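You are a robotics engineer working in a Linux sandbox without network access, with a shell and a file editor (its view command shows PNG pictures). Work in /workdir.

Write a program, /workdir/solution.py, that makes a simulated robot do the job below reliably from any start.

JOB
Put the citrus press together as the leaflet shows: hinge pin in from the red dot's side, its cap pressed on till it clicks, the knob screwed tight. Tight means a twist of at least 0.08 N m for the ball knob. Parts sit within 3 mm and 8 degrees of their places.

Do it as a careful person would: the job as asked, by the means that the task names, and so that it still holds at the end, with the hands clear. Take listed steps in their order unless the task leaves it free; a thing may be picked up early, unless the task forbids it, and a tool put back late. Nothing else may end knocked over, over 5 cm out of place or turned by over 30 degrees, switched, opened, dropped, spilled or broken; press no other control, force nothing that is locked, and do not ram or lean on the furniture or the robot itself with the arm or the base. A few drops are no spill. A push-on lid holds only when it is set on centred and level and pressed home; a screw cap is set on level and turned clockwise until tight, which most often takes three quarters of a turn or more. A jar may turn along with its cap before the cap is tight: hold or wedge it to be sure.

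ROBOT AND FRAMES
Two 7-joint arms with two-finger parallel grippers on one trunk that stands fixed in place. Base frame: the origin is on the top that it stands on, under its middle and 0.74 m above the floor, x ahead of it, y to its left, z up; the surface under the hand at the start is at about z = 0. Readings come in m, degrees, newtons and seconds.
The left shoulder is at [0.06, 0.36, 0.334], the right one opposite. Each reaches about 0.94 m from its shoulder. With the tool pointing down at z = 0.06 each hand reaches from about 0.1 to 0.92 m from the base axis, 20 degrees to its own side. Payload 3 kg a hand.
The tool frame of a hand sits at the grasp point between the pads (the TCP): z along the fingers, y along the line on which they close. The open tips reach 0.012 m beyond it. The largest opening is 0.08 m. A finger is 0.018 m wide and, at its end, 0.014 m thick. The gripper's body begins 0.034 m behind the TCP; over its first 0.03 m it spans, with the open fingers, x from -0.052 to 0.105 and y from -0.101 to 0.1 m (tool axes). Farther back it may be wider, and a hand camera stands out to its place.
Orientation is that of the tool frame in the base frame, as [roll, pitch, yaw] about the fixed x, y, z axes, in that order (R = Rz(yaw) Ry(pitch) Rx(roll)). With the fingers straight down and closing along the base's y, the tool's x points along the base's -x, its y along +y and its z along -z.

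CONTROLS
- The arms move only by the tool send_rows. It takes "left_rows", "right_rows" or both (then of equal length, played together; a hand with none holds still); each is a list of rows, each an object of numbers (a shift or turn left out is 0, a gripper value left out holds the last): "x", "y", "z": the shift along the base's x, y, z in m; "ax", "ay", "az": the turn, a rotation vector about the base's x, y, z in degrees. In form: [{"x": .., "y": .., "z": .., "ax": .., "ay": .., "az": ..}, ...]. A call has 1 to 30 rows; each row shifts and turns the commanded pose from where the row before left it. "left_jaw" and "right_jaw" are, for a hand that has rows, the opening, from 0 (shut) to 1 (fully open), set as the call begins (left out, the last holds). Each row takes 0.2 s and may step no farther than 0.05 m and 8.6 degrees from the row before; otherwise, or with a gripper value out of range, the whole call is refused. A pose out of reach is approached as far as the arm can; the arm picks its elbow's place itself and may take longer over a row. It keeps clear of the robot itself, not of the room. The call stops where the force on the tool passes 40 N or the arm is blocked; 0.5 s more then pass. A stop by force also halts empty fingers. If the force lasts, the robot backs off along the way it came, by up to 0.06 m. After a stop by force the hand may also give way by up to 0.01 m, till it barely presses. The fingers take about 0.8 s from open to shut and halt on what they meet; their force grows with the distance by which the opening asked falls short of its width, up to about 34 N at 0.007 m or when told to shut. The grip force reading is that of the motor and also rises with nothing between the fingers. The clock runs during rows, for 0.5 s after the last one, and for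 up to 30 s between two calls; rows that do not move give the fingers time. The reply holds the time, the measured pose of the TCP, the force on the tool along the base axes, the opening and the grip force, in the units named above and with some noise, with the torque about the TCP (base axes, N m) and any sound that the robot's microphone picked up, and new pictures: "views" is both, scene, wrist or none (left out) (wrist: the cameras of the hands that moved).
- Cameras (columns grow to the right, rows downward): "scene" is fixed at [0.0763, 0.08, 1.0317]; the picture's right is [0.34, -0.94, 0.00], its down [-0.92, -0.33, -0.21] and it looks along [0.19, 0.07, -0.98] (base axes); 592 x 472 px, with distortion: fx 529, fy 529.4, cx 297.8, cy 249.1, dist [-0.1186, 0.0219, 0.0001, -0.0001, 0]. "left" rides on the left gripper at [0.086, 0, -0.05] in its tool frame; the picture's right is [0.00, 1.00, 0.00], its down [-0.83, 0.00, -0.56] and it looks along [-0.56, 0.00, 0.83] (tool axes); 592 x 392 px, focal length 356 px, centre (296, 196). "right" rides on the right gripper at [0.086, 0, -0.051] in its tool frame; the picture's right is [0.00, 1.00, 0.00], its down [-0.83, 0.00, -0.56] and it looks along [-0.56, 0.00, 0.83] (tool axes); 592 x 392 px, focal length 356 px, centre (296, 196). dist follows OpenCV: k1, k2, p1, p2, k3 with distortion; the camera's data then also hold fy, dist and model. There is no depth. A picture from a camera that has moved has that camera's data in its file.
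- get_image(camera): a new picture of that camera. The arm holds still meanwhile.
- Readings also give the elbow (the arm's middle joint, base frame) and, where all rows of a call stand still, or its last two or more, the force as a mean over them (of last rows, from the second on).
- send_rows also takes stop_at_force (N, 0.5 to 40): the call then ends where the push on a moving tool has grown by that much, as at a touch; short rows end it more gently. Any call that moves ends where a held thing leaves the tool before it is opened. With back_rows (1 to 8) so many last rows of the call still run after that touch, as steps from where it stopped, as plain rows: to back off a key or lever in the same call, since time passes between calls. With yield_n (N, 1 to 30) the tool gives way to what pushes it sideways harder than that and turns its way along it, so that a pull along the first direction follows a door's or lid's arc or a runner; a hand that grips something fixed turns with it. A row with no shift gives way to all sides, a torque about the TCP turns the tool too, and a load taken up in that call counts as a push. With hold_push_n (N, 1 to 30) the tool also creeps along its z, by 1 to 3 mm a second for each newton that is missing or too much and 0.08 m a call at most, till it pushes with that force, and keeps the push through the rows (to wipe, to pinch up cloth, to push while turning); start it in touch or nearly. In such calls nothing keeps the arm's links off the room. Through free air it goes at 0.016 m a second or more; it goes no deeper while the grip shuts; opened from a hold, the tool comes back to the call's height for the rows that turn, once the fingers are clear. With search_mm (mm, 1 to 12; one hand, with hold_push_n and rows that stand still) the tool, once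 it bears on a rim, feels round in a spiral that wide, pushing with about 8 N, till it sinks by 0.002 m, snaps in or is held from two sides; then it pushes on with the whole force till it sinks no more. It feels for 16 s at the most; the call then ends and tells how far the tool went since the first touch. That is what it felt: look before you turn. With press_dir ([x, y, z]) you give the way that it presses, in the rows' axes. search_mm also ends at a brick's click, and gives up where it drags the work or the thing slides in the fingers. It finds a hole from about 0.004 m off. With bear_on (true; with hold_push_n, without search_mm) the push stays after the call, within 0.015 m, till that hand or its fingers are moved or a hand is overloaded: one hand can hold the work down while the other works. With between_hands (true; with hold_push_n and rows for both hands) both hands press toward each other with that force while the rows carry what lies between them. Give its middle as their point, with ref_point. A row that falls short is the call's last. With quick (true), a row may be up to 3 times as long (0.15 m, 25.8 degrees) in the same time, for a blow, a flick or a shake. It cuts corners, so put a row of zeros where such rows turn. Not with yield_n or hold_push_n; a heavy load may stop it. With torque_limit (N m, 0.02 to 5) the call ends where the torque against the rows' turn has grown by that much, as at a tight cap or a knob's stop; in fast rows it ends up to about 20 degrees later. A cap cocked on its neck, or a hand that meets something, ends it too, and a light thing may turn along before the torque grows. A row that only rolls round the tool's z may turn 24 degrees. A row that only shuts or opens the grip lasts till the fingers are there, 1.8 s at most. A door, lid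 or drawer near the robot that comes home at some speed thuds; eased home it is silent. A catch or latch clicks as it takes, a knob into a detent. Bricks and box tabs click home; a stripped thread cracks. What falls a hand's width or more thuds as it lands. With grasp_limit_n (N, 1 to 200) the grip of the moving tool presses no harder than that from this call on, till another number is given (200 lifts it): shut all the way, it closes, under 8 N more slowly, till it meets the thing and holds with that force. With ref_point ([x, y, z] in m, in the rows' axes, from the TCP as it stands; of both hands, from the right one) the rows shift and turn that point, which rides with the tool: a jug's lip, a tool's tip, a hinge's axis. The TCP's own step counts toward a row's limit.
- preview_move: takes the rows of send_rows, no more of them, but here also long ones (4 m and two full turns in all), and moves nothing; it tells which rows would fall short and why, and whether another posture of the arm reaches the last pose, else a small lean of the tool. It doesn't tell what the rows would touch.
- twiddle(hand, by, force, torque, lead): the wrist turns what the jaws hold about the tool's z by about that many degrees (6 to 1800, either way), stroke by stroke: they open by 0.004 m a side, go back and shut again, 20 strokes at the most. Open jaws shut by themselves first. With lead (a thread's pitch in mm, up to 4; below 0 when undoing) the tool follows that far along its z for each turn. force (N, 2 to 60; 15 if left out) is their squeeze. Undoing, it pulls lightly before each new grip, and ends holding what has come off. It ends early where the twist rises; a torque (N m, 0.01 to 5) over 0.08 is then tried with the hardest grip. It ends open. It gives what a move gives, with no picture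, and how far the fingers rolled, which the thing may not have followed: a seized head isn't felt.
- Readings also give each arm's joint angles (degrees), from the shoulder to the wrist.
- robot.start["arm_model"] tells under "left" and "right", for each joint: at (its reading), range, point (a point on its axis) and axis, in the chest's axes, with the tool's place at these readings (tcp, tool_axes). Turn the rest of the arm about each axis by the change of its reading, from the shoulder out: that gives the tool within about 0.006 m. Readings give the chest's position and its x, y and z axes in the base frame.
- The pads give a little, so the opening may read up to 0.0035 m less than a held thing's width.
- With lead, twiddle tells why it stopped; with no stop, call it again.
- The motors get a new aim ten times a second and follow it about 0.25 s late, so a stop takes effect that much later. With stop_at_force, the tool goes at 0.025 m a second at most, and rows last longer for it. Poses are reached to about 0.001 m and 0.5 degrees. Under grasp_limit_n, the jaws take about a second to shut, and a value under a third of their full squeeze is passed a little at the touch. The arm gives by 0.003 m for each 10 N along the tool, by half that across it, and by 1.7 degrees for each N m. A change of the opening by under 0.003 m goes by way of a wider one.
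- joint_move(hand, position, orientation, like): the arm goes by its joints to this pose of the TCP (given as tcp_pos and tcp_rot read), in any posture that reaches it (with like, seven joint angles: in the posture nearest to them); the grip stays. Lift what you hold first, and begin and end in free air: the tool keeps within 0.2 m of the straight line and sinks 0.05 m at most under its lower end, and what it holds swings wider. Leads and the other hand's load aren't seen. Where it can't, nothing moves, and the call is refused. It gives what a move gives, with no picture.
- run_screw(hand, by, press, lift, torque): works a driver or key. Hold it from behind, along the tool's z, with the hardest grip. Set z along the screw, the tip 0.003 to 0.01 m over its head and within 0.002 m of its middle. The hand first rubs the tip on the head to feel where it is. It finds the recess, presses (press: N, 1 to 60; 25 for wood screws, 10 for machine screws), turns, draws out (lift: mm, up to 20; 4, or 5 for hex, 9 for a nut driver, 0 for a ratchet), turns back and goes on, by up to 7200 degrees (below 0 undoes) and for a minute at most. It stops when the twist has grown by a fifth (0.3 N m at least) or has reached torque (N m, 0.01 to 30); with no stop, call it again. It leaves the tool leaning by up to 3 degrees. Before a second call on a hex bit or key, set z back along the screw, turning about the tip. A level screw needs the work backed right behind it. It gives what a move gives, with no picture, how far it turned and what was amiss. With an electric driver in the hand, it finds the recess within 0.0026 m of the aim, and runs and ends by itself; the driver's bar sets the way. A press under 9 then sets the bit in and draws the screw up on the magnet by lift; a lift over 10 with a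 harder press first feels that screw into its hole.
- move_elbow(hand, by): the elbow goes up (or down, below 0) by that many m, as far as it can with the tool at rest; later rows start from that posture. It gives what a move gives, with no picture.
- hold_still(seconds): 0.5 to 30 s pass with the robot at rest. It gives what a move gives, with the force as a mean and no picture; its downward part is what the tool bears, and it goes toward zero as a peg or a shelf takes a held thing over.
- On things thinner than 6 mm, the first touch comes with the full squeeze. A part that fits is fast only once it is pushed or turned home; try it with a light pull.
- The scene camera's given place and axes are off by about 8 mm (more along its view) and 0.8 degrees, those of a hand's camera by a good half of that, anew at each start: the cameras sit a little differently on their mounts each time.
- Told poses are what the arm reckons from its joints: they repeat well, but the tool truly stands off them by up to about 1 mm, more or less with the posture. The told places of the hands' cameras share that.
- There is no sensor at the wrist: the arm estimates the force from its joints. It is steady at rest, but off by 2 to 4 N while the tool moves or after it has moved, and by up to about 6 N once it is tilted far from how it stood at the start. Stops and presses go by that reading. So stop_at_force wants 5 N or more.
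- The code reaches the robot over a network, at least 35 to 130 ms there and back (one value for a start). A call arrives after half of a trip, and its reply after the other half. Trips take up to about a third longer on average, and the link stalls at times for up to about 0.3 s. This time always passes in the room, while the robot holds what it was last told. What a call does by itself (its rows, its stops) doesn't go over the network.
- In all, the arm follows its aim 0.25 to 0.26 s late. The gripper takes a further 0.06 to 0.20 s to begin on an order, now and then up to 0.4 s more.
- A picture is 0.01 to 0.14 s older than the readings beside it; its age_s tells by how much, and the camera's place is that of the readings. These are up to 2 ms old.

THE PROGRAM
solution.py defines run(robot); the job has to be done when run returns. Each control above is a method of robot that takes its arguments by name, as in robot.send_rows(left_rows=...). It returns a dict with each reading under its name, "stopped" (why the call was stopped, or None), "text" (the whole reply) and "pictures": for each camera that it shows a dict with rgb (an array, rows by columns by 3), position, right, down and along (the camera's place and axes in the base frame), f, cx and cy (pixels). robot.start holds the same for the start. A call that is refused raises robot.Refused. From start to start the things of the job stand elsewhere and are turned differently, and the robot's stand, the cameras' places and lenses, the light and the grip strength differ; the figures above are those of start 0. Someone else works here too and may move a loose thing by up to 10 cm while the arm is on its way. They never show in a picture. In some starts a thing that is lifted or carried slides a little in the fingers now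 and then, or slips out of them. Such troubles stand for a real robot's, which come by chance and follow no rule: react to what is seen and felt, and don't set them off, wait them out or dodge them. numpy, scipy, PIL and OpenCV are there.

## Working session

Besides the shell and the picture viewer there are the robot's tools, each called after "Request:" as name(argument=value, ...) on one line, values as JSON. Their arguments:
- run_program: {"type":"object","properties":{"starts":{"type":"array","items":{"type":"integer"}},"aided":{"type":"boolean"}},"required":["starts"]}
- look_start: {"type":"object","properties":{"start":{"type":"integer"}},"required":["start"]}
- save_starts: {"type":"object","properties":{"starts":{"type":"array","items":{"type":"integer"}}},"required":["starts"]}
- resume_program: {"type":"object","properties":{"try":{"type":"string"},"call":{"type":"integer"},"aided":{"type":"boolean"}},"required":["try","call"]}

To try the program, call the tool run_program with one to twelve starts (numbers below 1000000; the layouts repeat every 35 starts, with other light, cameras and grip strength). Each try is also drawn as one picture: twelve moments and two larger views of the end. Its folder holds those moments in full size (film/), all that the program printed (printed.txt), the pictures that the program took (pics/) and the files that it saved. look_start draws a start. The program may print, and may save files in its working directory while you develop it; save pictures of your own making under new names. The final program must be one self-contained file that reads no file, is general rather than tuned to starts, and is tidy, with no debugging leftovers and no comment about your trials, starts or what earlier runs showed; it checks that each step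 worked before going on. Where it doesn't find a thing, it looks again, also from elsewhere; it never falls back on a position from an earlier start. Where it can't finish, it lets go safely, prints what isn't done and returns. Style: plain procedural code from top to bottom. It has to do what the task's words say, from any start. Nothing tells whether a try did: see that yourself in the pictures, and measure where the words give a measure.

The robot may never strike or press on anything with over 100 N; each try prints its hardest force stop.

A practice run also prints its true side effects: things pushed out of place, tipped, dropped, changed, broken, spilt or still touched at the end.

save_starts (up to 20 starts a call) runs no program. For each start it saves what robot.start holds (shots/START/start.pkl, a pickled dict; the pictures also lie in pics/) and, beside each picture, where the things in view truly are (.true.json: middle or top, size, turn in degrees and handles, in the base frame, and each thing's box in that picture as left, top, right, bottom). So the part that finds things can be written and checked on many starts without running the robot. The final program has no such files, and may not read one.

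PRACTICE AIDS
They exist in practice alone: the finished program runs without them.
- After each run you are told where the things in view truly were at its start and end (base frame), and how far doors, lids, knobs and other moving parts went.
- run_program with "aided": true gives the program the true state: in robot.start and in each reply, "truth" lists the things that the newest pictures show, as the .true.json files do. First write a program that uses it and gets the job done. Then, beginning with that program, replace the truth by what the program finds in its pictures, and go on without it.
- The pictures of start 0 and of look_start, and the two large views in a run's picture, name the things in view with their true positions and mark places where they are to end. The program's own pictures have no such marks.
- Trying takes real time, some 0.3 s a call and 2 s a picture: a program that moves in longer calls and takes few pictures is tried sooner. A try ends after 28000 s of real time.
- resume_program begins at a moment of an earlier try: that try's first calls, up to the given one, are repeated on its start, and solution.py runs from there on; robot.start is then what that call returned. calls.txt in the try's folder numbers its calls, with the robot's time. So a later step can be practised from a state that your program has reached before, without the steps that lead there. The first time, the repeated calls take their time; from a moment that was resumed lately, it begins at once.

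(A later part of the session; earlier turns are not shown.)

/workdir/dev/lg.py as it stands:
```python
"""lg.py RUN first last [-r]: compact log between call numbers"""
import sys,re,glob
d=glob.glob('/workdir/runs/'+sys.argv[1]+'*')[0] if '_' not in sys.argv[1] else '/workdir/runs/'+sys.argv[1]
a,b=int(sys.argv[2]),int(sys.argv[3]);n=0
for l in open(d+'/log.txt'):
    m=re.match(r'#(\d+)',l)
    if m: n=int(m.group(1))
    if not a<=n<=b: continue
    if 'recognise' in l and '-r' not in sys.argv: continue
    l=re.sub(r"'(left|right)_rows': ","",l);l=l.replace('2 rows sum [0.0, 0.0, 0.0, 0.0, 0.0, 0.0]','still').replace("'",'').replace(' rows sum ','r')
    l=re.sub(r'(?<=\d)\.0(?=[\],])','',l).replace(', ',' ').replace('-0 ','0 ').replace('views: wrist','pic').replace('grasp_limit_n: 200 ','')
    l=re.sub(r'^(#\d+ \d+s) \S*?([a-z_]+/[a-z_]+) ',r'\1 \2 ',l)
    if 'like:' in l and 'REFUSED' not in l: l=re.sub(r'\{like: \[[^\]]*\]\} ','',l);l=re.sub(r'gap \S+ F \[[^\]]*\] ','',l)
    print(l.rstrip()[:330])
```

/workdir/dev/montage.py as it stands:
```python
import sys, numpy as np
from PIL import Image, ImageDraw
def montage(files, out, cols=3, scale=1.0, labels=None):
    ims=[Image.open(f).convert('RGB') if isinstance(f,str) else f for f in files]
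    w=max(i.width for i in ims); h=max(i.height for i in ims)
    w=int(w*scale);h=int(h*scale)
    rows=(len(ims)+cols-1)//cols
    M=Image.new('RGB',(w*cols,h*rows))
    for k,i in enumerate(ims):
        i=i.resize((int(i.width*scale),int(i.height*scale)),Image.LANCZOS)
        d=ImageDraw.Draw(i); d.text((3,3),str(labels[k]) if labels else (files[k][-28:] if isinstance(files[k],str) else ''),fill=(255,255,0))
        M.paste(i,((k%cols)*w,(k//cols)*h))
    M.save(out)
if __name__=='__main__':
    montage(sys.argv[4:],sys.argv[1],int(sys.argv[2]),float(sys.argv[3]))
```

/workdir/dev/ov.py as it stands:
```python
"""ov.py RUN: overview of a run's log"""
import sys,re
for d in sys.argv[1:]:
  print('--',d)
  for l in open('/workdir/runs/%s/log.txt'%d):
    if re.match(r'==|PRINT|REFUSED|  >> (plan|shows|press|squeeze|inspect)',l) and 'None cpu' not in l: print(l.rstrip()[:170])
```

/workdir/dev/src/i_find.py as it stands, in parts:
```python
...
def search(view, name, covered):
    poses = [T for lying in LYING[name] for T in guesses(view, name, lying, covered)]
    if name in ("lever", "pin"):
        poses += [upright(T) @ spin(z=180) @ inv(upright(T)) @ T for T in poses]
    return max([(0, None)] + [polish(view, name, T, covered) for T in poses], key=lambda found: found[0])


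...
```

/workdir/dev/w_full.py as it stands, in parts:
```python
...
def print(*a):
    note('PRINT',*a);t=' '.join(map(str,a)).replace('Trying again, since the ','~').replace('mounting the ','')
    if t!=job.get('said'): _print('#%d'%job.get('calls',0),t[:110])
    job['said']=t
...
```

```bash
cd /workdir/dev; python3 lg.py 040_start25 232 240 | cut -c1-250;python3 lg.py 040_start26 231 239 | cut -c1-250; echo;  python3 lg.py 040_start25 312 340 | grep -v 'swing/hop\|check_grip' | cut -c1-250; python3 lg.py 040_start25 393 397 | cut -c1-350
```

```text
#232 462s fetch/look l {still pic} -> [281 59.5 95.8] gap 30.4 F [-1 2.1 0.7]
   FIT109 locate {cap: [0.28 -0.07 0 0 0 1.05] slack: [0.01 0 -0.02 0 0 -0]} {cap: 0.69}
#233 463s fetch/move l {2r[8.8 29.7 -11.2 0 0 1]} -> [289.6 89.1 84.8] gap 30.4 F [-1.8 1.3 0.3]
#234 464s fetch/look l {still pic} -> [289.8 89.1 84.4] gap 30.4 F [-1.6 1.3 0.6]
   FIT110 locate {cap: [-0.09 0.04 0 0 0 -1.77]} {cap: 0.73}
#235 465s fetch/move l {2r[0.2 0.1 -30 0 0 -1.7]} -> [289.5 89.7 54.7] gap 30.4 F [0.6 0.1 1.3]
#236 467s fetch/feel l {7r[0.2 -0.1 -25 -0.1 0 0] stop_at_force: 10} -> [290.2 89 29.7] gap 30.4 F [-1.5 0.2 1.3]
#237 468s fetch/jaws l {still left_jaw: 0.0} -> [290.2 89 29.7] gap 21.8 F [-1.2 0.1 1.2]
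#238 469s fetch/jaws l {still left_jaw: 0.375} -> [290.2 89 29.7] gap 29.8 F [-1.2 0.1 1.2]
PRINT Trying again since the fingers missed the cap.
#239 472s back_out/move l {9r[-8.9 -29.5 66.1 0 0 0.7]} -> [280.9 60 95.9] gap 29.8 F [1 0.3 -0.2]
== advance cap checkpoint 239
#240 474s swing/hop l -> [342.1 34.5 199.8] J [46 -2 7 141 -16 53 -57]
#231 480s fetch/look r {still pic} -> [332.8 13.5 95.9] gap 29.7 F [-0.6 0.4 -0.9]
   FIT109 locate {cap: [-1.77 0.88 0 0 0 0.65] slack: [0.01 0 -0.01 0 0 -0]} {cap: 0.57}
#232 482s fetch/move r {2r[-17.5 28 -11.3 0 0.1 0.6]} -> [314.5 40.7 84.4] gap 29.7 F [0.5 -1 -0.1]
#233 482s fetch/look r {still pic} -> [314.7 40.6 84.6] gap 29.7 F [0.1 -1 0]
   FIT110 locate {cap: [0.29 0.02 0 0 0 -0.38] slack: [-0.01 0 0.03 0 0 -0]} {cap: 0.71}
#234 484s fetch/move r {2r[0.4 -0.2 -30 0.1 0 -0.4]} -> [315.8 40.3 54.2] gap 29.7 F [1.8 2.7 -0.6]
#235 486s fetch/feel r {7r[-0.1 0 -24.9 -0.1 0 0] stop_at_force: 10} -> [315.4 40.4 29] gap 29.7 F [1.4 2.3 0.5]
#236 487s fetch/jaws r {still right_jaw: 0.0} -> [315.4 40.5 29.2] gap 21.8 F [0.6 0.5 0.8]
#237 488s fetch/jaws r {still right_jaw: 0.375} -> [315.4 40.5 29.2] gap 30.0 F [0.8 0.5 0.7]
PRINT Trying again since the fingers missed the cap.
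#238 490s back_out/move r {9r[17.3 -27.6 66.4 -0.1 -0.1 -0.3]} -> [332.9 12.6 95.8] gap 30.0 F [-1 0.4 -1.7]
== advance cap checkpoint 238
#239 493s swing/hop r -> [548.5 -238.5 279.1] J [0 -4 8 133 27 53 29]

#312 608s look_at_load/look l {still pic} -> [421.9 348.9 204.1] gap 15.4 F [-0.1 0.7 1.7]
   FIT129 check_stand {slack: [-0.01 0.41 0.01 -0.06 0 0.02] stand: [-0.56 -0.53 0 0 0 -0.11] cup: [0.02 -0.28 0 0 0 -0] funnel: [0.01 -0.06 -0.01 0.01 0 0] reamer: [0.1 -0.02 0 0 0 0] lever: [0.1 -0.13 0.17 0.19 -0.05 0.22] pin: [0.67 0 0 0 0.01 0.0
#313 610s mount/move l {4r[-49.8 -26.3 -54.9 0 -0.2 -0.6]} -> [372.4 322.6 149.2] gap 15.4 F [0 0.2 0.8]
#314 611s look_at_load/look l {still pic} -> [372.4 322.6 149.1] gap 15.4 F [-0.5 0.1 0.6]
   FIT133 check_stand {slack: [0.19 0.24 -0.28 -0.03 0.02 0.07] stand: [0.14 0.2 0 0 0 0.07] cup: [-0.13 -0.07 0 0 0 0] funnel: [0.09 -0.07 0 0.01 0.01 -1.03] lever: [-0.07 0.24 0 -0.11 0.02 0.07] pin: [-0.54 0 0 0 0 0]} {stand: 0.7 cup: 0.01 funnel:
#315 613s press_cap_on/move l {3r[-2.1 -54.8 0.3 0 -0.1 -0.1]} -> [370.3 267.6 149.2] gap 15.4 F [3.2 0.7 1.1]
#316 614s look_at_load/look l {still pic} -> [370.3 267.8 149.4] gap 15.4 F [2.9 0.3 1.2]
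   FIT137 check_stand {slack: [0.11 -0.18 -0.12 -0.06 0.01 0.02] stand: [0.08 0.09 0 0 0 0.06] cup: [-0.58 -0.56 0 0 0 0] funnel: [-0.03 0.02 0 0 0 0.01] lever: [-0.08 0.31 0.09 0.25 0.01 -0.11] pin: [-0.28 0 -0.02 0 0.08 0.02]} {stand: 0.54 cup: 0.1
#317 617s press_cap_on/jaws r {still right_jaw: 0.0} -> [419.2 -611.6 465.4] gap 0.0 F [1.1 -0.2 0.1]
#321 625s press_cap_on/move r {3r[-31.1 30.5 -44.7 0 -0.1 -0.1]} -> [465.4 246.5 155.3] gap 0.0 F [0.8 1.5 -1.8]
#322 626s press_cap_on/move l {3r[4.1 -0.3 -0.1 -0.1 0 0]} -> [374.5 267.3 149.3] gap 15.4 F [0.5 1.6 0.6]
#323 627s look_at_load/look l {still pic} -> [374.6 267.2 149.3] gap 15.4 F [0.7 1.5 0.7]
   FIT141 check_stand {slack: [0.03 -0.01 -0.04 -0.06 0 0] stand: [0.02 0.03 0 0 0 0.03] cup: [-0.5 -0.6 0 0 0 0] funnel: [-0.01 -0.01 0 0 0 -0.02] lever: [-0.16 0.44 0.04 0.16 -0.06 0.03] pin: [-0.68 0.01 -0.04 0 0.16 0.04]} {stand: 0.53 cup: 0.1 fu
#324 630s press_cap_on/move l {6r[10.6 -1.3 0 -0.2 0.1 13.6]} -> [384.1 264.9 149.3] gap 15.4 F [-0.7 -2 2]
#325 631s press_cap_on/move r {2r[-5.8 1.1 -0.2 0 0 0.1]} -> [459.8 248.2 154.6] gap 0.0 F [1.7 1.7 -3.9]
#326 632s press_together/shift_both l {2r[1.3 -0.2 0 0 0 0] 2r[-1.2 0.2 0 0 0 0]} -> [384.2 264.9 149.2] gap 15.4 F [-4.7 -1.1 2.2] R [458.5 248.9 154.8] [2.4 1.5 -3.1]
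#327 634s press_together/shift_both l {2r[1.2 -0.2 0 0 0 0] 2r[-1.2 0.2 0 0 0 0]} -> [384.4 264.9 149.3] gap 15.4 F [-7.9 -1 2.8] R [458.1 248.3 155] [4.3 1.5 -2.7]
#328 634s press_together/shift_both l {2r[1 -0.1 0 0 0 0] 2r[-1.2 0.2 0 0 0 0]} -> [385.2 264.6 149.6] gap 15.4 F [-9.3 -0.3 3.6] R [456.1 248.7 155] [4.8 2.2 -2.9]
#329 636s press_together/shift_both l {2r[0.2 0 0 0 0 0] 2r[-1.2 0.2 0 0 0 0]} -> [385.4 264.6 149.6] gap 15.4 F [-8.8 -0.4 3.2] R [455.7 248.6 154.8] [4.2 0.6 -2.6]
#330 637s press_together/shift_both l {2r[0 0 0 0 0 0] 2r[-1.2 0.2 0 0 0 0]} -> [385 264.7 149.4] gap 15.4 F [-9.4 0.2 2.5] R [455 248.6 155.2] [6.1 1.4 -3.1]
#331 638s press_together/shift_both l {2r[0.4 -0.1 0 0 0 0] 2r[-1.2 0.2 0 0 0 0]} -> [385.5 264.6 149.5] gap 15.4 F [-11 0 3.2] R [454.8 248.5 155.3] [7.1 0 -3]
#332 639s press_together/shift_both l {2r[-0.1 0 0 0 0 0] 2r[-1.2 0.2 0 0 0 0]} -> [385.4 264.8 149.3] gap 15.4 F [-11.3 0.1 2.5] R [454.4 248.2 155.4] [7.9 0.6 -3.6]
#333 640s press_together/shift_both l {2r[0 0 0 0 0 0] 2r[-1.2 0.2 0 0 0 0]} -> [385.2 264.9 149.2] gap 15.4 F [-12 0.2 2.4] R [454.1 248.4 155.4] [8.7 -1 -3.7]
#334 641s press_together/shift_both l {2r[0.2 0 0 0 0 0] 2r[-1.2 0.2 0 0 0 0]} -> [385.2 265.1 149.3] gap 15.4 F [-12.7 0.4 2.1] R [453.2 248.4 155.2] [10.3 -0.3 -4.6]
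#335 642s press_together/shift_both l {2r[1.3 -0.2 0 0 0 0] 2r[-1.2 0.2 0 0 0 0]} -> [385.7 265.3 149.4] gap 15.4 F [-15.6 2.6 4.1] R [453.4 247.9 155.7] [12.3 -1.1 -3]
#336 643s press_together/shift_both l {2r[-4.7 0.6 0 0 0 0] 2r[5.6 -0.8 0 0 0 0]} -> [385.2 265.2 149.3] gap 15.4 F [-0.9 -0.8 1.6] R [453.9 249 155.1] [3.5 -0.6 -2.7]
  >> press_together False  cpu 0
#337 645s back_out/move r {7r[43.1 -31.8 45 0.1 0 0]} -> [496.4 217.4 199.6] gap 0.0 F [0.7 1 -2.5]
PRINT Trying again since the pin did not go into the cap.
#338 648s back_out/move l {14r[36.5 83.1 54.6 0.2 0.2 -12.9]} -> [421.8 349.1 203.8] gap 15.4 F [0.5 0 1]
== advance cap checkpoint 338
  >> plan_put cap left mounts=True cost=0.0 tilt=- cpu 1
#393 750s fetch/move r {2r[-18.4 32.3 -20.2 0 0 0.8]} -> [173.7 273.8 75.3] gap 45.6 F [2 0.7 -1.3]
#394 752s fetch/look r {still pic} -> [173.9 273.6 75.1] gap 45.6 F [2.4 0.8 -1.9]
   FIT160 locate {knob: [0.14 0.05 0 0 0 -1.7] slack: [-0.01 0 0.01 0 0 0]} {knob: 0.88}
#395 753s fetch/move r {2r[0.1 0.2 -30.2 0 0.1 -1.7]} -> [174 273.6 62.5] gap 45.6 F [2.4 0.7 -2.2]  right hand out of reach approached as far as the arm can: row 2 (row 2: the arm would meet the robots body; short by 0.015 m and 1.0 degrees)
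PRINT Trying again since the right hand fell short.
#396 754s back_out/move r {4r[18.2 -31.5 32.4 0 0.1 0]} -> [191.6 242.1 95.1] gap 45.6 F [2.2 1.7 -2.2]
== advance knob checkpoint 396
#397 757s swing/hop r -> [382.4 112.1 244.5] J [28 6 26 131 30 31 76]
```

```bash
cd /workdir/dev; python3 lg.py 040_start25 550 600 | grep -v 'check_grip' | cut -c1-290; python3 ov.py 040_start19 | grep -A3 -B1 'REFUSED\|no free' | cut -c1-220 | head -40
```

```text
#550 1054s look_at_load/look r {still pic} -> [376.9 72.6 248.2] gap 26.4 F [3.4 -1.2 0.6]
   FIT185 check_stand {slack: [-0.01 0.01 0.32 -0.01 0 -0] stand: [-0.38 0.69 0 0 0 -0.13] cup: [0.26 -0.12 0 0 0 0] funnel: [-0.08 0.12 -0.01 -0.02 -0.01 0.3] reamer: [0.07 -0.04 0 0 0 0] lever: [-0.7 0.32 -0.08 0.56 -0.17 -0.38] cap: [-0.04 -0.01 -0.02 0 -0.03 0.02]} {stand: 0.69 cup: 0.
#551 1057s mount/move r {2r[12.4 17.2 -19.1 0.2 -0.1 -0.2]} -> [389.3 89.8 228.8] gap 26.4 F [2.9 -0.5 -0.5]
#552 1058s look_at_load/look r {still pic} -> [389.2 89.8 229.1] gap 26.4 F [2.8 -0.8 -0.4]
   FIT189 check_stand {slack: [0 0 -0.05 -0.02 0 -0] stand: [-0.1 0.1 0 0 0 0.05] cup: [0.07 0.54 0 0 0 0] funnel: [0.03 0.14 -0.01 -0.03 0.01 -0.24] reamer: [0.13 -0.08 0 0 0 0] lever: [-0.35 0.68 0.01 -0.04 -0.11 0.06] cap: [-0.62 0 0.01 0 -0.04 0.01]} {stand: 0.68 cup: 0.33 funnel: 0.29
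#553 1060s lower_in/move r {2r[0 0 -41.9 0 0.1 0]} -> [388.7 89.9 187.3] gap 26.4 F [2.7 -1.1 0]
#554 1061s look_at_load/look r {still pic} -> [388.6 90 187.5] gap 26.4 F [2.8 -1.2 -0.2]
   FIT193 check_stand {slack: [0.02 -0.04 0.26 -0.02 0 -0.01] stand: [0.02 -0.03 0 0 0 0.09] cup: [0.57 -2.12 0 0 0 -0] funnel: [-0.09 0.26 -0.03 -0.05 0.02 1.01] lever: [-0.32 0.62 0.14 -0.12 -0.22 0.1]} {stand: 0.69 cup: 0.44 funnel: 0.24 reamer: 0 lever: 0.6 pin: 0 cap: 0.0}
#555 1063s lower_in/feel r {3r[0.4 -0.1 -6.3 0 0.1 0.1] stop_at_force: 10} -> [389.9 90.1 184.9] gap 26.4 F [0.7 -1.1 7.8]
PRINT Trying again since the knob stopped 4 mm from its place.
#556 1065s back_out/move r {7r[-13.5 -17.5 63.1 -0.3 0.3 0.1]} -> [376.1 71.8 243.8] gap 26.4 F [2 -0.7 -0.1]
== advance knob checkpoint 556
  >> plan_put knob right mounts=True cost=0.0 tilt=- cpu 1
#557 1068s swing/hop r -> [375.9 87.3 234.7] J [75 8 -21 124 5 50 52]
#558 1070s swing/hop r -> [376.2 106.2 247] J [96 11 -42 121 9 51 102]
#559 1071s look_at_load/look r {still pic} -> [376.3 106.3 248.1] gap 26.4 F [3 -1.7 0.2]
   FIT197 check_stand {slack: [-0.01 0 0.23 0.02 -0.01 0] stand: [0.29 -0.43 0 0 0 -0.3] cup: [0.06 0.16 0 0 0 -0] funnel: [0.48 0.32 -0.02 -0.02 0.03 -0.18] reamer: [0.01 -0.01 0 0 0 0] lever: [-0.09 -0.05 -0.14 0.1 0.25 -0.17]} {stand: 0.9 cup: 0.04 funnel: 0.43 reamer: 0.07 lever: 0.71 
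#560 1073s mount/move r {2r[12.6 -17.3 -18.7 -0.1 -0.1 -0.4]} -> [389.6 88.8 229.2] gap 26.4 F [3 -2.1 -0.6]
#561 1074s look_at_load/look r {still pic} -> [389.2 89 229.3] gap 26.4 F [2.9 -1.9 -0.4]
   FIT201 check_stand {slack: [0 -0.01 -0.04 0.02 -0.02 -0] stand: [-0.42 -0.17 0 0 0 0.22] funnel: [-0.03 -0.07 0.01 0 0.01 -0.04] lever: [-0.3 0.29 -0.13 -0.05 0.07 -0.02]} {stand: 0.88 cup: 0 funnel: 0.51 reamer: 0 lever: 0.7 pin: 0 cap: 0.0}
#562 1076s lower_in/move r {2r[-0.2 -0.3 -42.2 0 0.1 0.3]} -> [389.2 88.2 186.6] gap 26.4 F [3.2 -1.5 -1.2]
#563 1077s look_at_load/look r {still pic} -> [388.9 88.3 186.8] gap 26.4 F [3.3 -1.6 -1.5]
   FIT205 check_stand {slack: [0.12 -0.02 0.04 0.02 -0.01 -0] stand: [-0.07 0.05 0 0 0 -0.01] funnel: [0.2 0.08 -0.01 -0.02 0.02 0.08] lever: [-0.49 0.2 -0.16 -0.5 0.46 -0.19]} {stand: 0.75 cup: 0 funnel: 0.33 reamer: 0 lever: 0.66 pin: 0 cap: 0.0}
#564 1079s lower_in/feel r {3r[-0.2 0.2 -6 0 0 0] stop_at_force: 10} -> [388.7 89.2 180.3] gap 26.4 F [2.7 -0.8 -0.9]
#565 1080s let_go/jaws r {still right_jaw: 0.4875} -> [388.9 89.2 180.5] gap 39.4 F [3.2 -1.3 -0.9]
#566 1145s mount/screw_knob r {by: 1080 force: 15 torque: 0.16 lead: 1.0} -> [388.3 88.7 178.6] gap 41.9 F [3.1 -0.8 -0.1]  fingers rolled: 930.0 strokes: 6
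#567 1211s mount/screw_knob r {by: 1080 force: 15 torque: 0.16 lead: 1.0} -> [388.1 89 177.9] gap 41.6 F [3.3 -0.8 1]  fingers rolled: 900.0 strokes: 6
#568 1250s mount/screw_knob r {by: 1080 force: 15 torque: 0.16 lead: 1.0} -> [387.8 88.5 176.4] gap 41.3 F [3 -0.9 0.4] the twist at the wrist rose to the torque asked for fingers rolled: 320.0 strokes: 4 stopped: the twist at the wrist rose to the torque asked for
#569 1251s back_out/move r {4r[0 0 55 0 0 0]} -> [387.4 88.2 231.2] gap 41.3 F [3 -1.5 -1.4]
#570 1252s shows_in_place/look r {still pic} -> [387.5 88.3 231.9] gap 41.3 F [3 -1.3 -0.7]
   FIT206 check_stand {slack: [0.03 0 0.23 0.02 -0.02 -0] stand: [-1.49 0.04 0 0 0 -1.94] cup: [0.36 -0.61 0 0 0 -0] funnel: [0.23 0.14 -0.03 -0.07 0.1 1.18] reamer: [-0.23 0.04 0 0 -0.01 0] lever: [-0.15 1.43 0.15 -0.02 -0.01 -0.24] knob: [0.18 0.42 1.24 -0.03 0.19 -0]} {stand: 0.45 cup: 
   FIT207 check_stand {slack: [-0.02 0 -0.03 -0.01 0.02 0] stand: [0.9 -0.13 0 0 0 0.26] cup: [-0.14 0.29 0 0 0 -0] funnel: [0.35 0.26 -0.02 -0.03 0.04 -0.39] reamer: [0.01 0.02 0 0 0 0] lever: [0.32 -0.05 0.09 -0.24 0.1 0.36] knob: [-0.15 -0.07 -1.4 0.02 -0.04 0]} {stand: 0.78 cup: 0.54 f
#571 1255s swing/hop r -> [394.9 206.1 234.9] J [79 32 -28 90 28 73 42]
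#572 1256s look_at_stand/look r {still pic} -> [394.9 206 235.2] gap 41.3 F [2.8 -1.4 -0.6]
   FIT208 check_stand {slack: [-0.05 0 0.2 -0.01 0.02 -0] stand: [-0.3 0.15 0 0 0 -0.61] funnel: [0.39 -0.25 -0.01 0.02 0.04 1.19] reamer: [-0.16 0.39 0 0 0 0] lever: [-0.84 1.14 -0.27 -0.62 -0.27 0.85] pin: [-1.77 0 0 0 0 0] cap: [-0.39 0 0 0 0 0] knob: [-0.12 -0.06 -0.17 0.02 -0.02 0]} {
#573 1259s swing/hop r -> [406.8 175.5 232.1] J [87 17 -31 120 56 30 103]
#574 1260s look_at_stand/look r {still pic} -> [407 175.6 232] gap 41.3 F [3.6 0.2 -1.1]
   FIT209 check_stand {slack: [0.05 -0.02 -0.01 -0.02 -0.01 -0.01] stand: [-1.15 1.9 0 0 0 -1.27] funnel: [-0.59 -0.48 -0.01 0.06 -0.04 0.94] reamer: [0.04 -0.1 0 0 0 0] lever: [-1.12 0.34 0.14 0.24 -0.31 -0.71] pin: [-1.85 0 0 0 0 -0.01] cap: [-2.04 0 0 0 -0.02 0.01]} {stand: 0.51 cup: 0 
   FIT210 check_stand {slack: [-0.01 0 0 -0.01 0 -0.01] stand: [-0.08 -0.35 0 0 0 0.01] funnel: [-0.05 0.03 -0.01 0 0.01 -1.84] reamer: [-0.01 -0.08 0 0 0 -0] lever: [-0.8 0.41 -0.04 -0.08 -0.12 -0.2] pin: [-1.85 0 0 0 0 0] cap: [-0.2 0.01 0 0 -0.01 0]} {stand: 0.71 cup: 0 funnel: 0.32 rea
#575 1266s swing/hop r -> [406.6 193.9 234.7] J [59 32 1 86 -8 76 -27]
#576 1267s look_at_stand/look r {still pic} -> [406.4 194 234.8] gap 41.3 F [2 -2.1 2.5]
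   FIT211 check_stand {slack: [-0.04 0.03 0.07 0.01 0 0] stand: [-1.8 0.85 0 0 0 -1.78] funnel: [-0.33 0.02 -0.01 0.01 0 3.86] reamer: [0.33 -0.39 0 0 0 0] lever: [-0.97 1.49 0.06 -0.12 -0.06 -1.16] pin: [-0.45 0 0 0 0 0] cap: [-1.82 0 0 0 -0.01 -0.02]} {stand: 0.65 cup: 0 funnel: 0.55 rea
#577 1270s swing/hop r -> [416.9 206.8 234.2] J [65 23 -5 104 -15 46 -110]
#578 1272s look_at_stand/look r {still pic} -> [417 206.8 234.2] gap 41.3 F [2.9 -1.4 0.6]
   FIT212 check_stand {slack: [-0.17 0 0.59 0.01 0.02 0] stand: [-0.53 -0.24 0 0 0 -0.19] funnel: [0.08 -0.05 0 -0.01 0.01 -1.67] reamer: [0.17 -0.14 0 0 0 0] lever: [0.46 0.14 -0.46 0.06 -0.04 0.13] pin: [-0.3 0 0 0 0 0.01] cap: [-0.83 -0.01 0 0 -0.05 0.02] knob: [-0.83 0.62 -0.51 -0.2 -0
   FIT213 check_stand {slack: [-0.08 0.02 0.33 0.02 0.03 0.01] stand: [0.43 -0.69 0 0 0 0.73] funnel: [-0.19 -0.36 -0.01 0.04 0 -1.11] reamer: [0.09 -0.1 0 0 0 0] lever: [-0.44 0.17 -0.23 -0.42 -0.48 -0.54] pin: [-0.48 0 0 0 0 0.01] cap: [-0.88 0.01 0 0 -0.02 0.02] knob: [0.09 -0.06 -0.15 
  >> shows_in_place knob False [[1.6 -3.2 -1.9] [1.2 0.6 0]] cpu 6
PRINT Trying again since the knob did not stay in its place.
== advance knob checkpoint 578
#579 1275s swing/hop r -> [415 173.9 396] J [79 8 -15 106 -41 58 -96]
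#580 1277s swing/hop r -> [587.3 -128.2 418.4] J [58 -2 -27 112 -27 66 -64]
#581 1279s swing/hop r -> [563.1 -419.9 442.6] J [4 -12 -6 117 -13 73 -32]
#582 1281s swing/hop r -> [419.2 -611.3 466.2] J [-34 -22 -1 122 0 80 0]
#583 1283s swing/hop l -> [492.6 599.3 409.4] J [-49 -1 18 106 3 92 9]
#584 1285s swing/hop l -> [480.6 206.3 410.1] J [-40 3 56 103 8 108 17]
#585 1287s look_down/look l {still pic} -> [481.1 205.7 409.9] gap 27.4 F [0 3.1 1.7]
  >> plan_next knob left mounts=True cost=0.2 tilt=0 cpu 1
#586 1290s swing/hop l -> [449.8 137.3 307.7] J [-1 -5 29 125 4 78 -21]
#587 1292s swing/hop l -> [386.5 88.3 249.6] J [36 -14 4 147 0 48 -60]
#588 1293s fetch/jaws l {still left_jaw: 0.575} -> [386.7 88.3 249.7] gap 46.2 F [0.3 2.4 1.8]
#589 1294s fetch/look l {still pic} -> [386.7 88.3 249.7] gap 46.2 F [0.2 2.4 1.9]
   FIT214 locate {knob: [-3.19 1.58 0 0 0 0.75] slack: [0.01 -0.01 -0.13 0 0 -0]} {knob: 0.82}
#590 1295s fetch/move l {1r[-3.8 -0.4 -23.9 0 0 0.7]} -> [382.6 87.8 226] gap 46.2 F [1.1 2 1.9]
#591 1296s fetch/look l {still pic} -> [382.5 87.8 226.2] gap 46.2 F [1.2 1.9 1.9]
   FIT215 locate {knob: [-0.31 0.38 0 0 0 -2.79] slack: [0 0 -0.19 0 0 0]} {knob: 0.72}
#592 1298s fetch/move l {2r[-0.1 0.4 -29.8 0 0 -2.7]} -> [383.4 87.7 195.8] gap 46.2 F [0.2 0.3 0]
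#593 1300s fetch/feel l {7r[-0.1 0.1 -24.9 -0.1 0 -0.1] stop_at_force: 10} -> [383.3 87.6 171.4] gap 46.2 F [-0.8 2.1 2.3]
#594 1301s fetch/jaws l {still left_jaw: 0.0} -> [383.2 87.6 171.5] gap 25.9 F [-0.5 2.2 2.1]
#595 1302s fetch/move l {2r[-0.2 0.1 9.9 0 0 0.1]} -> [383.6 88 180.7] gap 25.9 F [0.8 3 -2.5]
#596 1303s fetch/move l {2r[-0.2 0.1 45.1 0.1 0 0]} -> [383.1 90 223.6] gap 25.9 F [2.7 8.7 -4.9]
#597 1304s look_at_load/look l {still pic} -> [383.2 90 223.6] gap 25.9 F [2 9 -4.4]
#598 1308s swing/hop l -> [405.7 86.2 247.3] J [44 -12 -5 146 -1 46 -150] stopped (left hand): the held thing left the tool; the commanded pose is now the measured one heard: thud stopped (left hand): the held thing left the tool; the commanded pose is now the measured one
PRINT Trying again since the left arm was stopped: stopped (left hand): the held thing left the tool; the commanded pose is now the measured one.
#599 1309s regain_free_air/jaws l {still left_jaw: 0.575} -> [405.6 86.2 247.3] gap 46.1 F [-1.2 0.3 0.8]
== advance knob checkpoint 599
#600 1312s swing/hop l -> [460.9 140.1 306.3] J [8 -4 20 124 2 77 -66]
  >> plan_next lever left mounts=True cost=9.8 tilt=45 cpu 3
REFUSED advance/set_out/swing/hop left {'like': [56.0, -63.0, -52.0, 165.0, 126.0, -29.0, 9.0]} from [19.0, -39.0, -34.0, 160.0, 86.0, 5.0, 5.0]
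PRINT Trying again, since joint_move was refused: it found no way there; nothing moved.
== advance lever checkpoint 225
  >> plan_put lever left mounts=False cost=0.0 tilt=- cpu 0
--
  >> plan_next lever left mounts=False cost=7.9 tilt=30 cpu 2
REFUSED advance/set_out/swing/hop left {'like': [32.0, -29.0, -64.0, 160.0, 130.0, -12.0, 12.0]} from [18.0, -22.0, -53.0, 162.0, 76.0, 10.0, 4.0]
PRINT Trying again, since joint_move was refused: it found no way there; nothing moved.
== advance lever checkpoint 250
  >> plan_put lever left mounts=False cost=0.0 tilt=- cpu 0
--
== advance pin checkpoint 340
REFUSED set_out/park/swing/hop right {'like': [-30.0, -62.0, -1.0, 114.0, -3.0, 76.0, 24.0]} from [-6.0, -28.0, 9.0, 105.0, -10.0, 70.0, 15.0]
PRINT Trying again, since joint_move was refused: it found no way there; nothing moved.
== advance pin checkpoint 342
  >> plan_next pin left mounts=True cost=4.3 tilt=15 cpu 1
--
  >> plan_next cap right mounts=True cost=6.8 tilt=30 cpu 3
PRINT Trying again, since no free way for the left arm.
== advance cap checkpoint 441
  >> plan_put cap right mounts=True cost=0.0 tilt=- cpu 1
PRINT Trying again, since no free way for the left arm.
== advance cap checkpoint 449
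  >> plan_put cap right mounts=False cost=0.0 tilt=- cpu 0
== advance cap checkpoint 457
--
  >> plan_next knob left mounts=True cost=7.7 tilt=0 cpu 2
REFUSED advance/set_out/swing/hop left {'like': [-18.0, -23.0, 39.0, 151.0, 93.0, 18.0, -74.0]} from [14.0, 7.0, 38.0, 135.0, 149.0, -26.0, -162.0]
PRINT Trying again, since joint_move was refused: it found no way there; nothing moved.
== advance knob checkpoint 540
  >> plan_put knob left mounts=True cost=0.0 tilt=- cpu 1
REFUSED advance/set_out/swing/hop left {'like': [-19.0, -1.0, 33.0, 142.0, 103.0, 10.0, -84.0]} from [14.0, 7.0, 38.0, 135.0, 149.0, -26.0, -162.0]
PRINT Trying again, since joint_move was refused: it found no way there; nothing moved.
== advance knob checkpoint 540
  >> plan_put knob left mounts=False cost=0.0 tilt=- cpu 0
--
  >> plan_next knob left mounts=True cost=7.2 tilt=0 cpu 2
REFUSED advance/set_out/swing/hop left {'like': [-34.0, -6.0, 69.0, 152.0, 96.0, 16.0, -75.0]} from [-25.0, 20.0, 88.0, 150.0, 125.0, -21.0, -119.0]
PRINT Trying again, since joint_move was refused: it found no way there; nothing moved.
```

```bash
cd /workdir/dev; python3 lg.py 040_start25 322 324 | cut -c1-200;  python3 lg.py 040_start25 240 262 | grep -v 'swing/hop\|check_grip' | cut -c1-200 | grep -A3 -B3 'jaw: 0.0'; python3 showfit.py 040_start25 2 110:160,100,440,392 134:160,100,440,392 138:160,100,440,392 140:160,100,440,392 111:160,100,440,392 112:160,100,440,392
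```

```text
#322 626s press_cap_on/move l {3r[4.1 -0.3 -0.1 -0.1 0 0]} -> [374.5 267.3 149.3] gap 15.4 F [0.5 1.6 0.6]
#323 627s look_at_load/look l {still pic} -> [374.6 267.2 149.3] gap 15.4 F [0.7 1.5 0.7]
   FIT138 check_grip {cap: [0.01 0 0.02 0 -0.02 0]} {cap: 0.79}
   FIT139 check_grip {cap: [-0.03 0 0.04 0 -0.04 0.02]} {cap: 0.79}
   FIT140 check_grip {cap: [0.3 0.01 0.15 0 -13.54 0]} {cap: 0.97}
   FIT141 check_stand {slack: [0.03 -0.01 -0.04 -0.06 0 0] stand: [0.02 0.03 0 0 0 0.03] cup: [-0.5 -0.6 0 0 0 0] funnel: [-0.01 -0.01 0 0 0 -0.02] lever: [-0.16 0.44 0.04 0.16 -0.06 0.03] pin: [-0.68
#324 630s press_cap_on/move l {6r[10.6 -1.3 0 -0.2 0.1 13.6]} -> [384.1 264.9 149.3] gap 15.4 F [-0.7 -2 2]
   FIT112 locate {cap: [0 0.92 0 0 0 -0.01] slack: [0 0 0.01 0 0 -0]} {cap: 0.72}
#256 506s fetch/move l {2r[1 -0.3 -30.1 0.1 0 0.1]} -> [290.4 89.3 54.1] gap 29.8 F [-1.2 0.3 -0.3]
#257 508s fetch/feel l {7r[0 -0.1 -24.8 0 0 0] stop_at_force: 10} -> [290.7 89.3 29.6] gap 29.8 F [-0.2 0.7 1.2]
#258 509s fetch/jaws l {still left_jaw: 0.0} -> [290.8 89.3 29.7] gap 21.8 F [-0.5 0.2 0.8]
#259 510s fetch/jaws l {still left_jaw: 0.375} -> [290.7 89.3 29.6] gap 29.8 F [-0.3 0.3 0.6]
PRINT Trying again since the fingers missed the cap.
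#260 513s back_out/move l {9r[-9.9 -29.4 66.2 0 0 0.1]} -> [280.6 59.2 96.3] gap 29.8 F [-0.6 2.9 -0.2]
```

View /workdir/dev/m1.png

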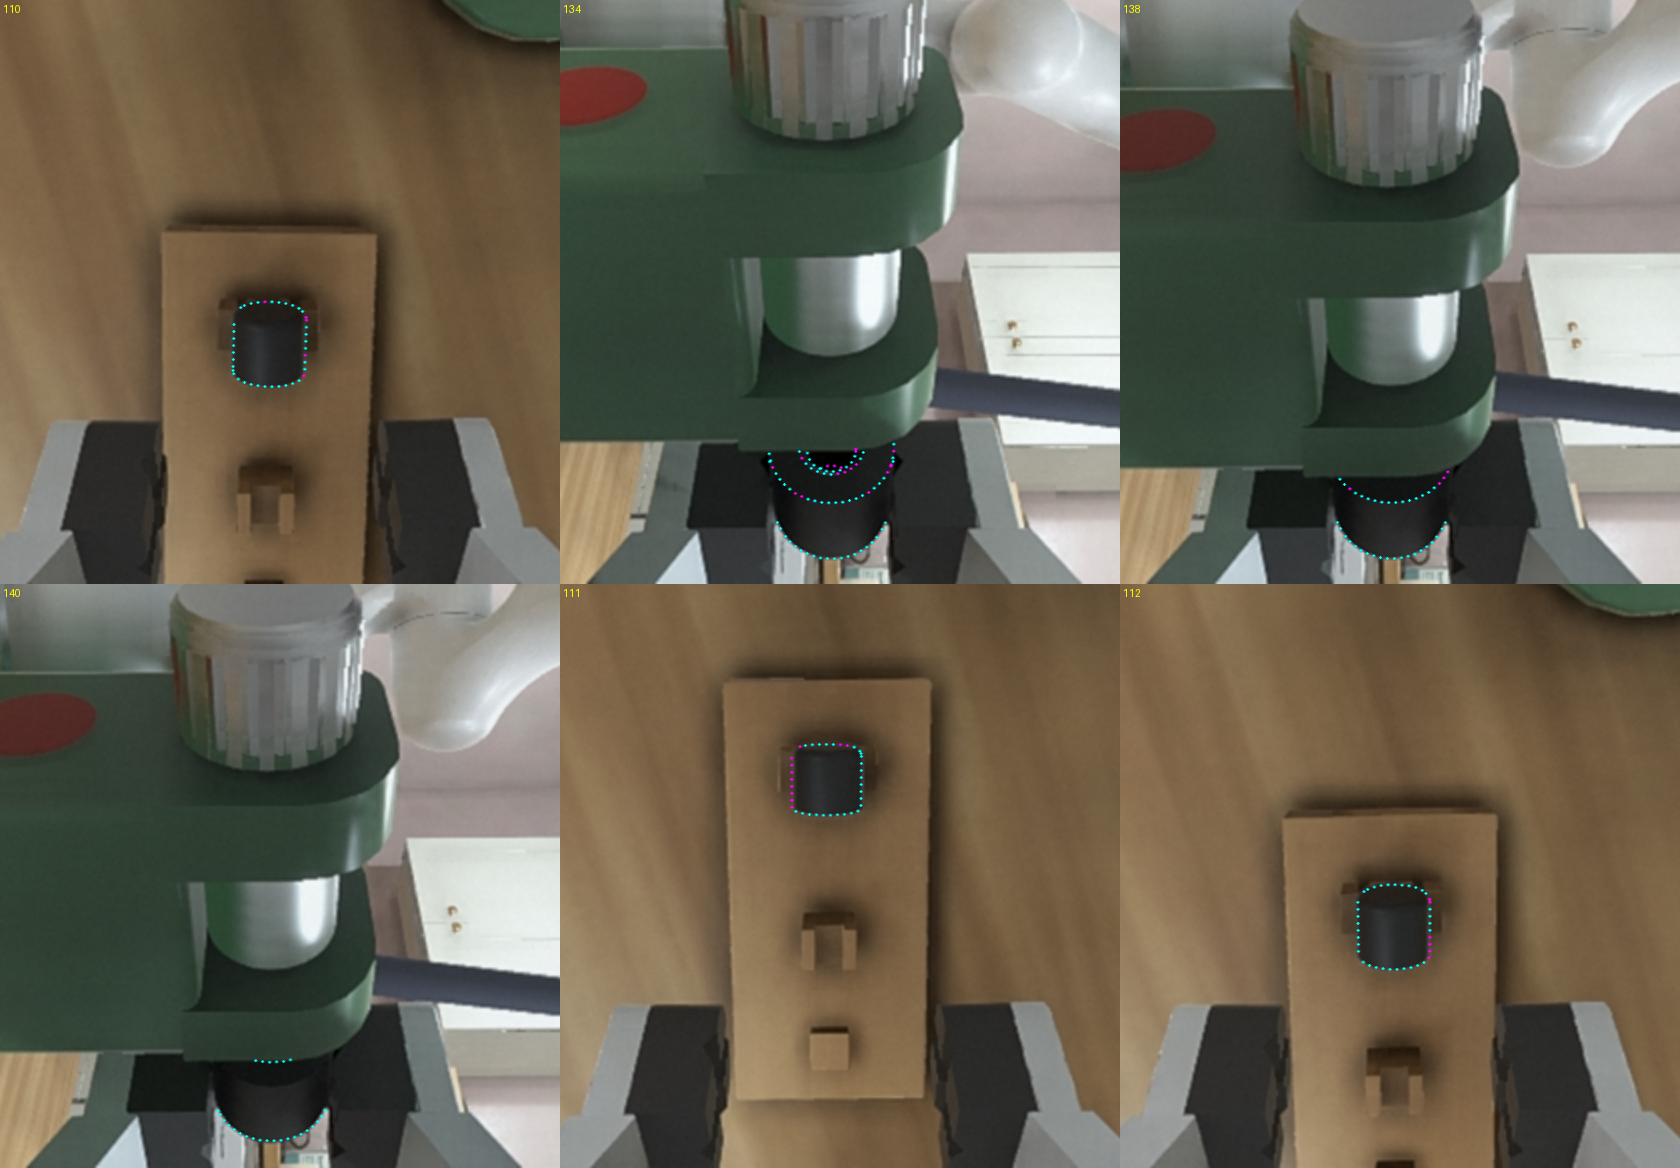

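```bash
cd /workdir/dev; for d in ../runs/03[13]_* ../runs/040_*; do awk -v d=$(basename $d) '/>> plan_next cap/{t=$0} /fetch\/jaws.*jaw.: 0.0}/{if(t!=""){match($0,/-> .* F/);split(t,a," "); print d,a[5],a[7],substr($0,RSTART,RLENGTH);t=""}}' $d/log.txt; done; grep -n "rest" ../dev/shapes.py | head
```

```text
031_start0 mounts=False tilt=0 -> [281.9, -21.2, 28.3] gap 15.4 F
031_start0 mounts=True tilt=15 -> [212.5, 115.0, 14.5] gap 15.4 F
031_start7 mounts=False tilt=0 -> [372.9, -39.9, 29.2] gap 15.4 F
031_start7 mounts=True tilt=15 -> [192.4, -68.6, 14.6] gap 15.4 F
033_start1 mounts=False tilt=0 -> [344.4, 41.7, 28.4] gap 15.2 F
033_start1 mounts=True tilt=15 -> [195.3, -6.6, 15.1] gap 15.6 F
033_start7 mounts=False tilt=0 -> [372.5, -40.3, 28.6] gap 15.4 F
033_start7 mounts=True tilt=15 -> [198.2, -65.7, 14.5] gap 15.4 F
040_start15 mounts=False tilt=25 -> [412.5, -10.2, 30.3] gap 15.4 F
040_start15 mounts=True tilt=15 -> [215.9, -56.1, 14.6] gap 15.4 F
040_start16 mounts=False tilt=0 -> [282.8, -55.1, 28.0] gap 15.6 F
040_start16 mounts=True tilt=15 -> [384.5, -135.0, 14.5] gap 15.6 F
040_start17 mounts=False tilt=0 -> [299.6, 5.9, 28.0] gap 15.1 F
040_start17 mounts=True tilt=15 -> [155.1, -149.9, 14.1] gap 15.4 F
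040_start19 mounts=False tilt=0 -> [345.9, 183.9, 29.3] gap 15.4 F
040_start19 mounts=True tilt=30 -> [127.5, 135.5, 15.3] gap 15.4 F
040_start19 mounts=True tilt=45 -> [129.6, 137.2, 15.1] gap 15.5 F
040_start20 mounts=False tilt=0 -> [367.9, -32.2, 28.1] gap 15.5 F
040_start20 mounts=True tilt=15 -> [188.4, -118.4, 13.8] gap 15.5 F
040_start25 mounts=False tilt=25 -> [290.2, 89.0, 29.7] gap 21.8 F
040_start25 mounts=False tilt=25 -> [290.8, 89.3, 29.7] gap 21.8 F
040_start25 mounts=False tilt=25 -> [291.5, 88.9, 30.4] gap 15.4 F
040_start25 mounts=True tilt=0 -> [401.1, -60.0, 12.6] gap 15.4 F
040_start26 mounts=False tilt=25 -> [315.4, 40.5, 29.2] gap 21.8 F
040_start26 mounts=False tilt=25 -> [315.8, 40.4, 29.2] gap 21.8 F
040_start26 mounts=False tilt=25 -> [316.8, 40.8, 29.5] gap 21.8 F
040_start26 mounts=False tilt=25 -> [316.8, 41.1, 29.5] gap 21.8 F
040_start26 mounts=False tilt=25 -> [317.2, 40.8, 30.5] gap 15.4 F
040_start26 mounts=True tilt=15 -> [211.0, -94.8, 14.1] gap 15.4 F
49:def rest(p):
53:SH=dict(stand=(stand,STAND),funnel=(funnel,FUNNEL),reamer=(reamer,REAMER),cup=(cup,CUP),lever=(lever,LEVER),knob=(knob,KNOB),pin=(pin,PIN),cap=(cap,CAP),rest=(rest,REST))
```

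```bash
cd /workdir/dev; cat > t_pinf.py <<'EOF'
import glob,re,numpy as np
for d in sorted(glob.glob('/workdir/runs/03[13]_*')+glob.glob('/workdir/runs/04*')):
    L=open(d+'/log.txt').read().split('\n');out=[];F0=None
    for i,l in enumerate(L):
        if 'push_pin_in/look' in l or ('push_pin_in' in l and 'look_at_load/look' in l):
            F=np.array(eval(re.search(r'F (\[.*?\])',l).group(1)))
            if 'look_at_load' in l: F0=F;continue
            m=re.search(r"\{'stand': ([\d.]+)",L[i+1]);out.append('%.1f/%s'%(np.linalg.norm((F-F0)[:2]),m and m.group(1)))
    t=re.findall(r'plan_next pin .*mounts=True.*tilt=(\S+)','\n'.join(L))
    if out: print(d[-12:],t[:1],*out)
EOF
python3 t_pinf.py
```

```text
Traceback (most recent call last):
  File "/workdir/dev/t_pinf.py", line 8, in <module>
    m=re.search(r"\{'stand': ([\d.]+)",L[i+1]);out.append('%.1f/%s'%(np.linalg.norm((F-F0)[:2]),m and m.group(1)))
                                                                                     ~^~~
TypeError: unsupported operand type(s) for -: 'float' and 'NoneType'
```

```bash
cd /workdir/dev; sed -i "s/if 'push_pin_in\/look' in l or ('push_pin_in' in l and 'look_at_load\/look' in l):/if 'push_pin_in\/look' in l or 'look_at_load\/look' in l:/" t_pinf.py; python3 t_pinf.py
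```

```text
s/031_start0 ['0'] 0.1/0.78 1.4/0.82 1.0/0.67 0.4/0.67 1.6/0.67 0.8/0.69
s/031_start7 ['0'] 0.4/0.64 0.9/0.69 1.1/0.64 0.9/0.66 0.9/0.69 1.5/0.7
s/033_start1 ['0'] 0.8/0.85 1.3/0.85 0.7/0.63 2.1/0.61 1.3/0.62 1.1/0.62
/033_start12 ['0'] 1.8/0.89 1.7/0.7 2.4/0.73 1.8/0.7 2.6/0.67 0.9/0.68
s/033_start7 ['0'] 0.2/0.76 0.5/0.85 0.2/0.78 0.8/0.74 0.8/0.68 0.6/0.66
/040_start15 ['0'] 0.1/0.69 0.5/0.83 0.0/0.71 0.3/0.69 1.5/0.65 2.7/0.71
/040_start16 ['0'] 0.6/0.46 1.2/0.24 2.1/0.43 3.6/0.47 3.2/0.44 3.8/0.45
/040_start17 ['0'] 0.7/0.71 0.7/0.73 1.7/0.66 1.4/0.66 0.8/0.67 1.2/0.68
/040_start19 ['15'] 0.8/0.64 3.6/0.62 1.3/0.71 1.8/0.7 1.5/0.68 1.0/0.66
/040_start20 ['0'] 1.8/0.77 1.2/0.77 0.7/0.64 1.1/0.61 1.3/0.55 0.4/0.56
/040_start21 ['-15'] 0.1/0.65 0.9/0.52 6.5/0.42 7.4/0.13 9.7/0.07 10.2/0.07
/040_start25 ['0'] 0.4/0.76 0.7/0.83 0.4/0.62 1.2/0.63 0.3/0.62 0.3/0.65
/040_start26 ['0'] 0.6/0.69 0.7/0.61 2.3/0.62 1.6/0.61 1.2/0.56 1.0/0.56
```

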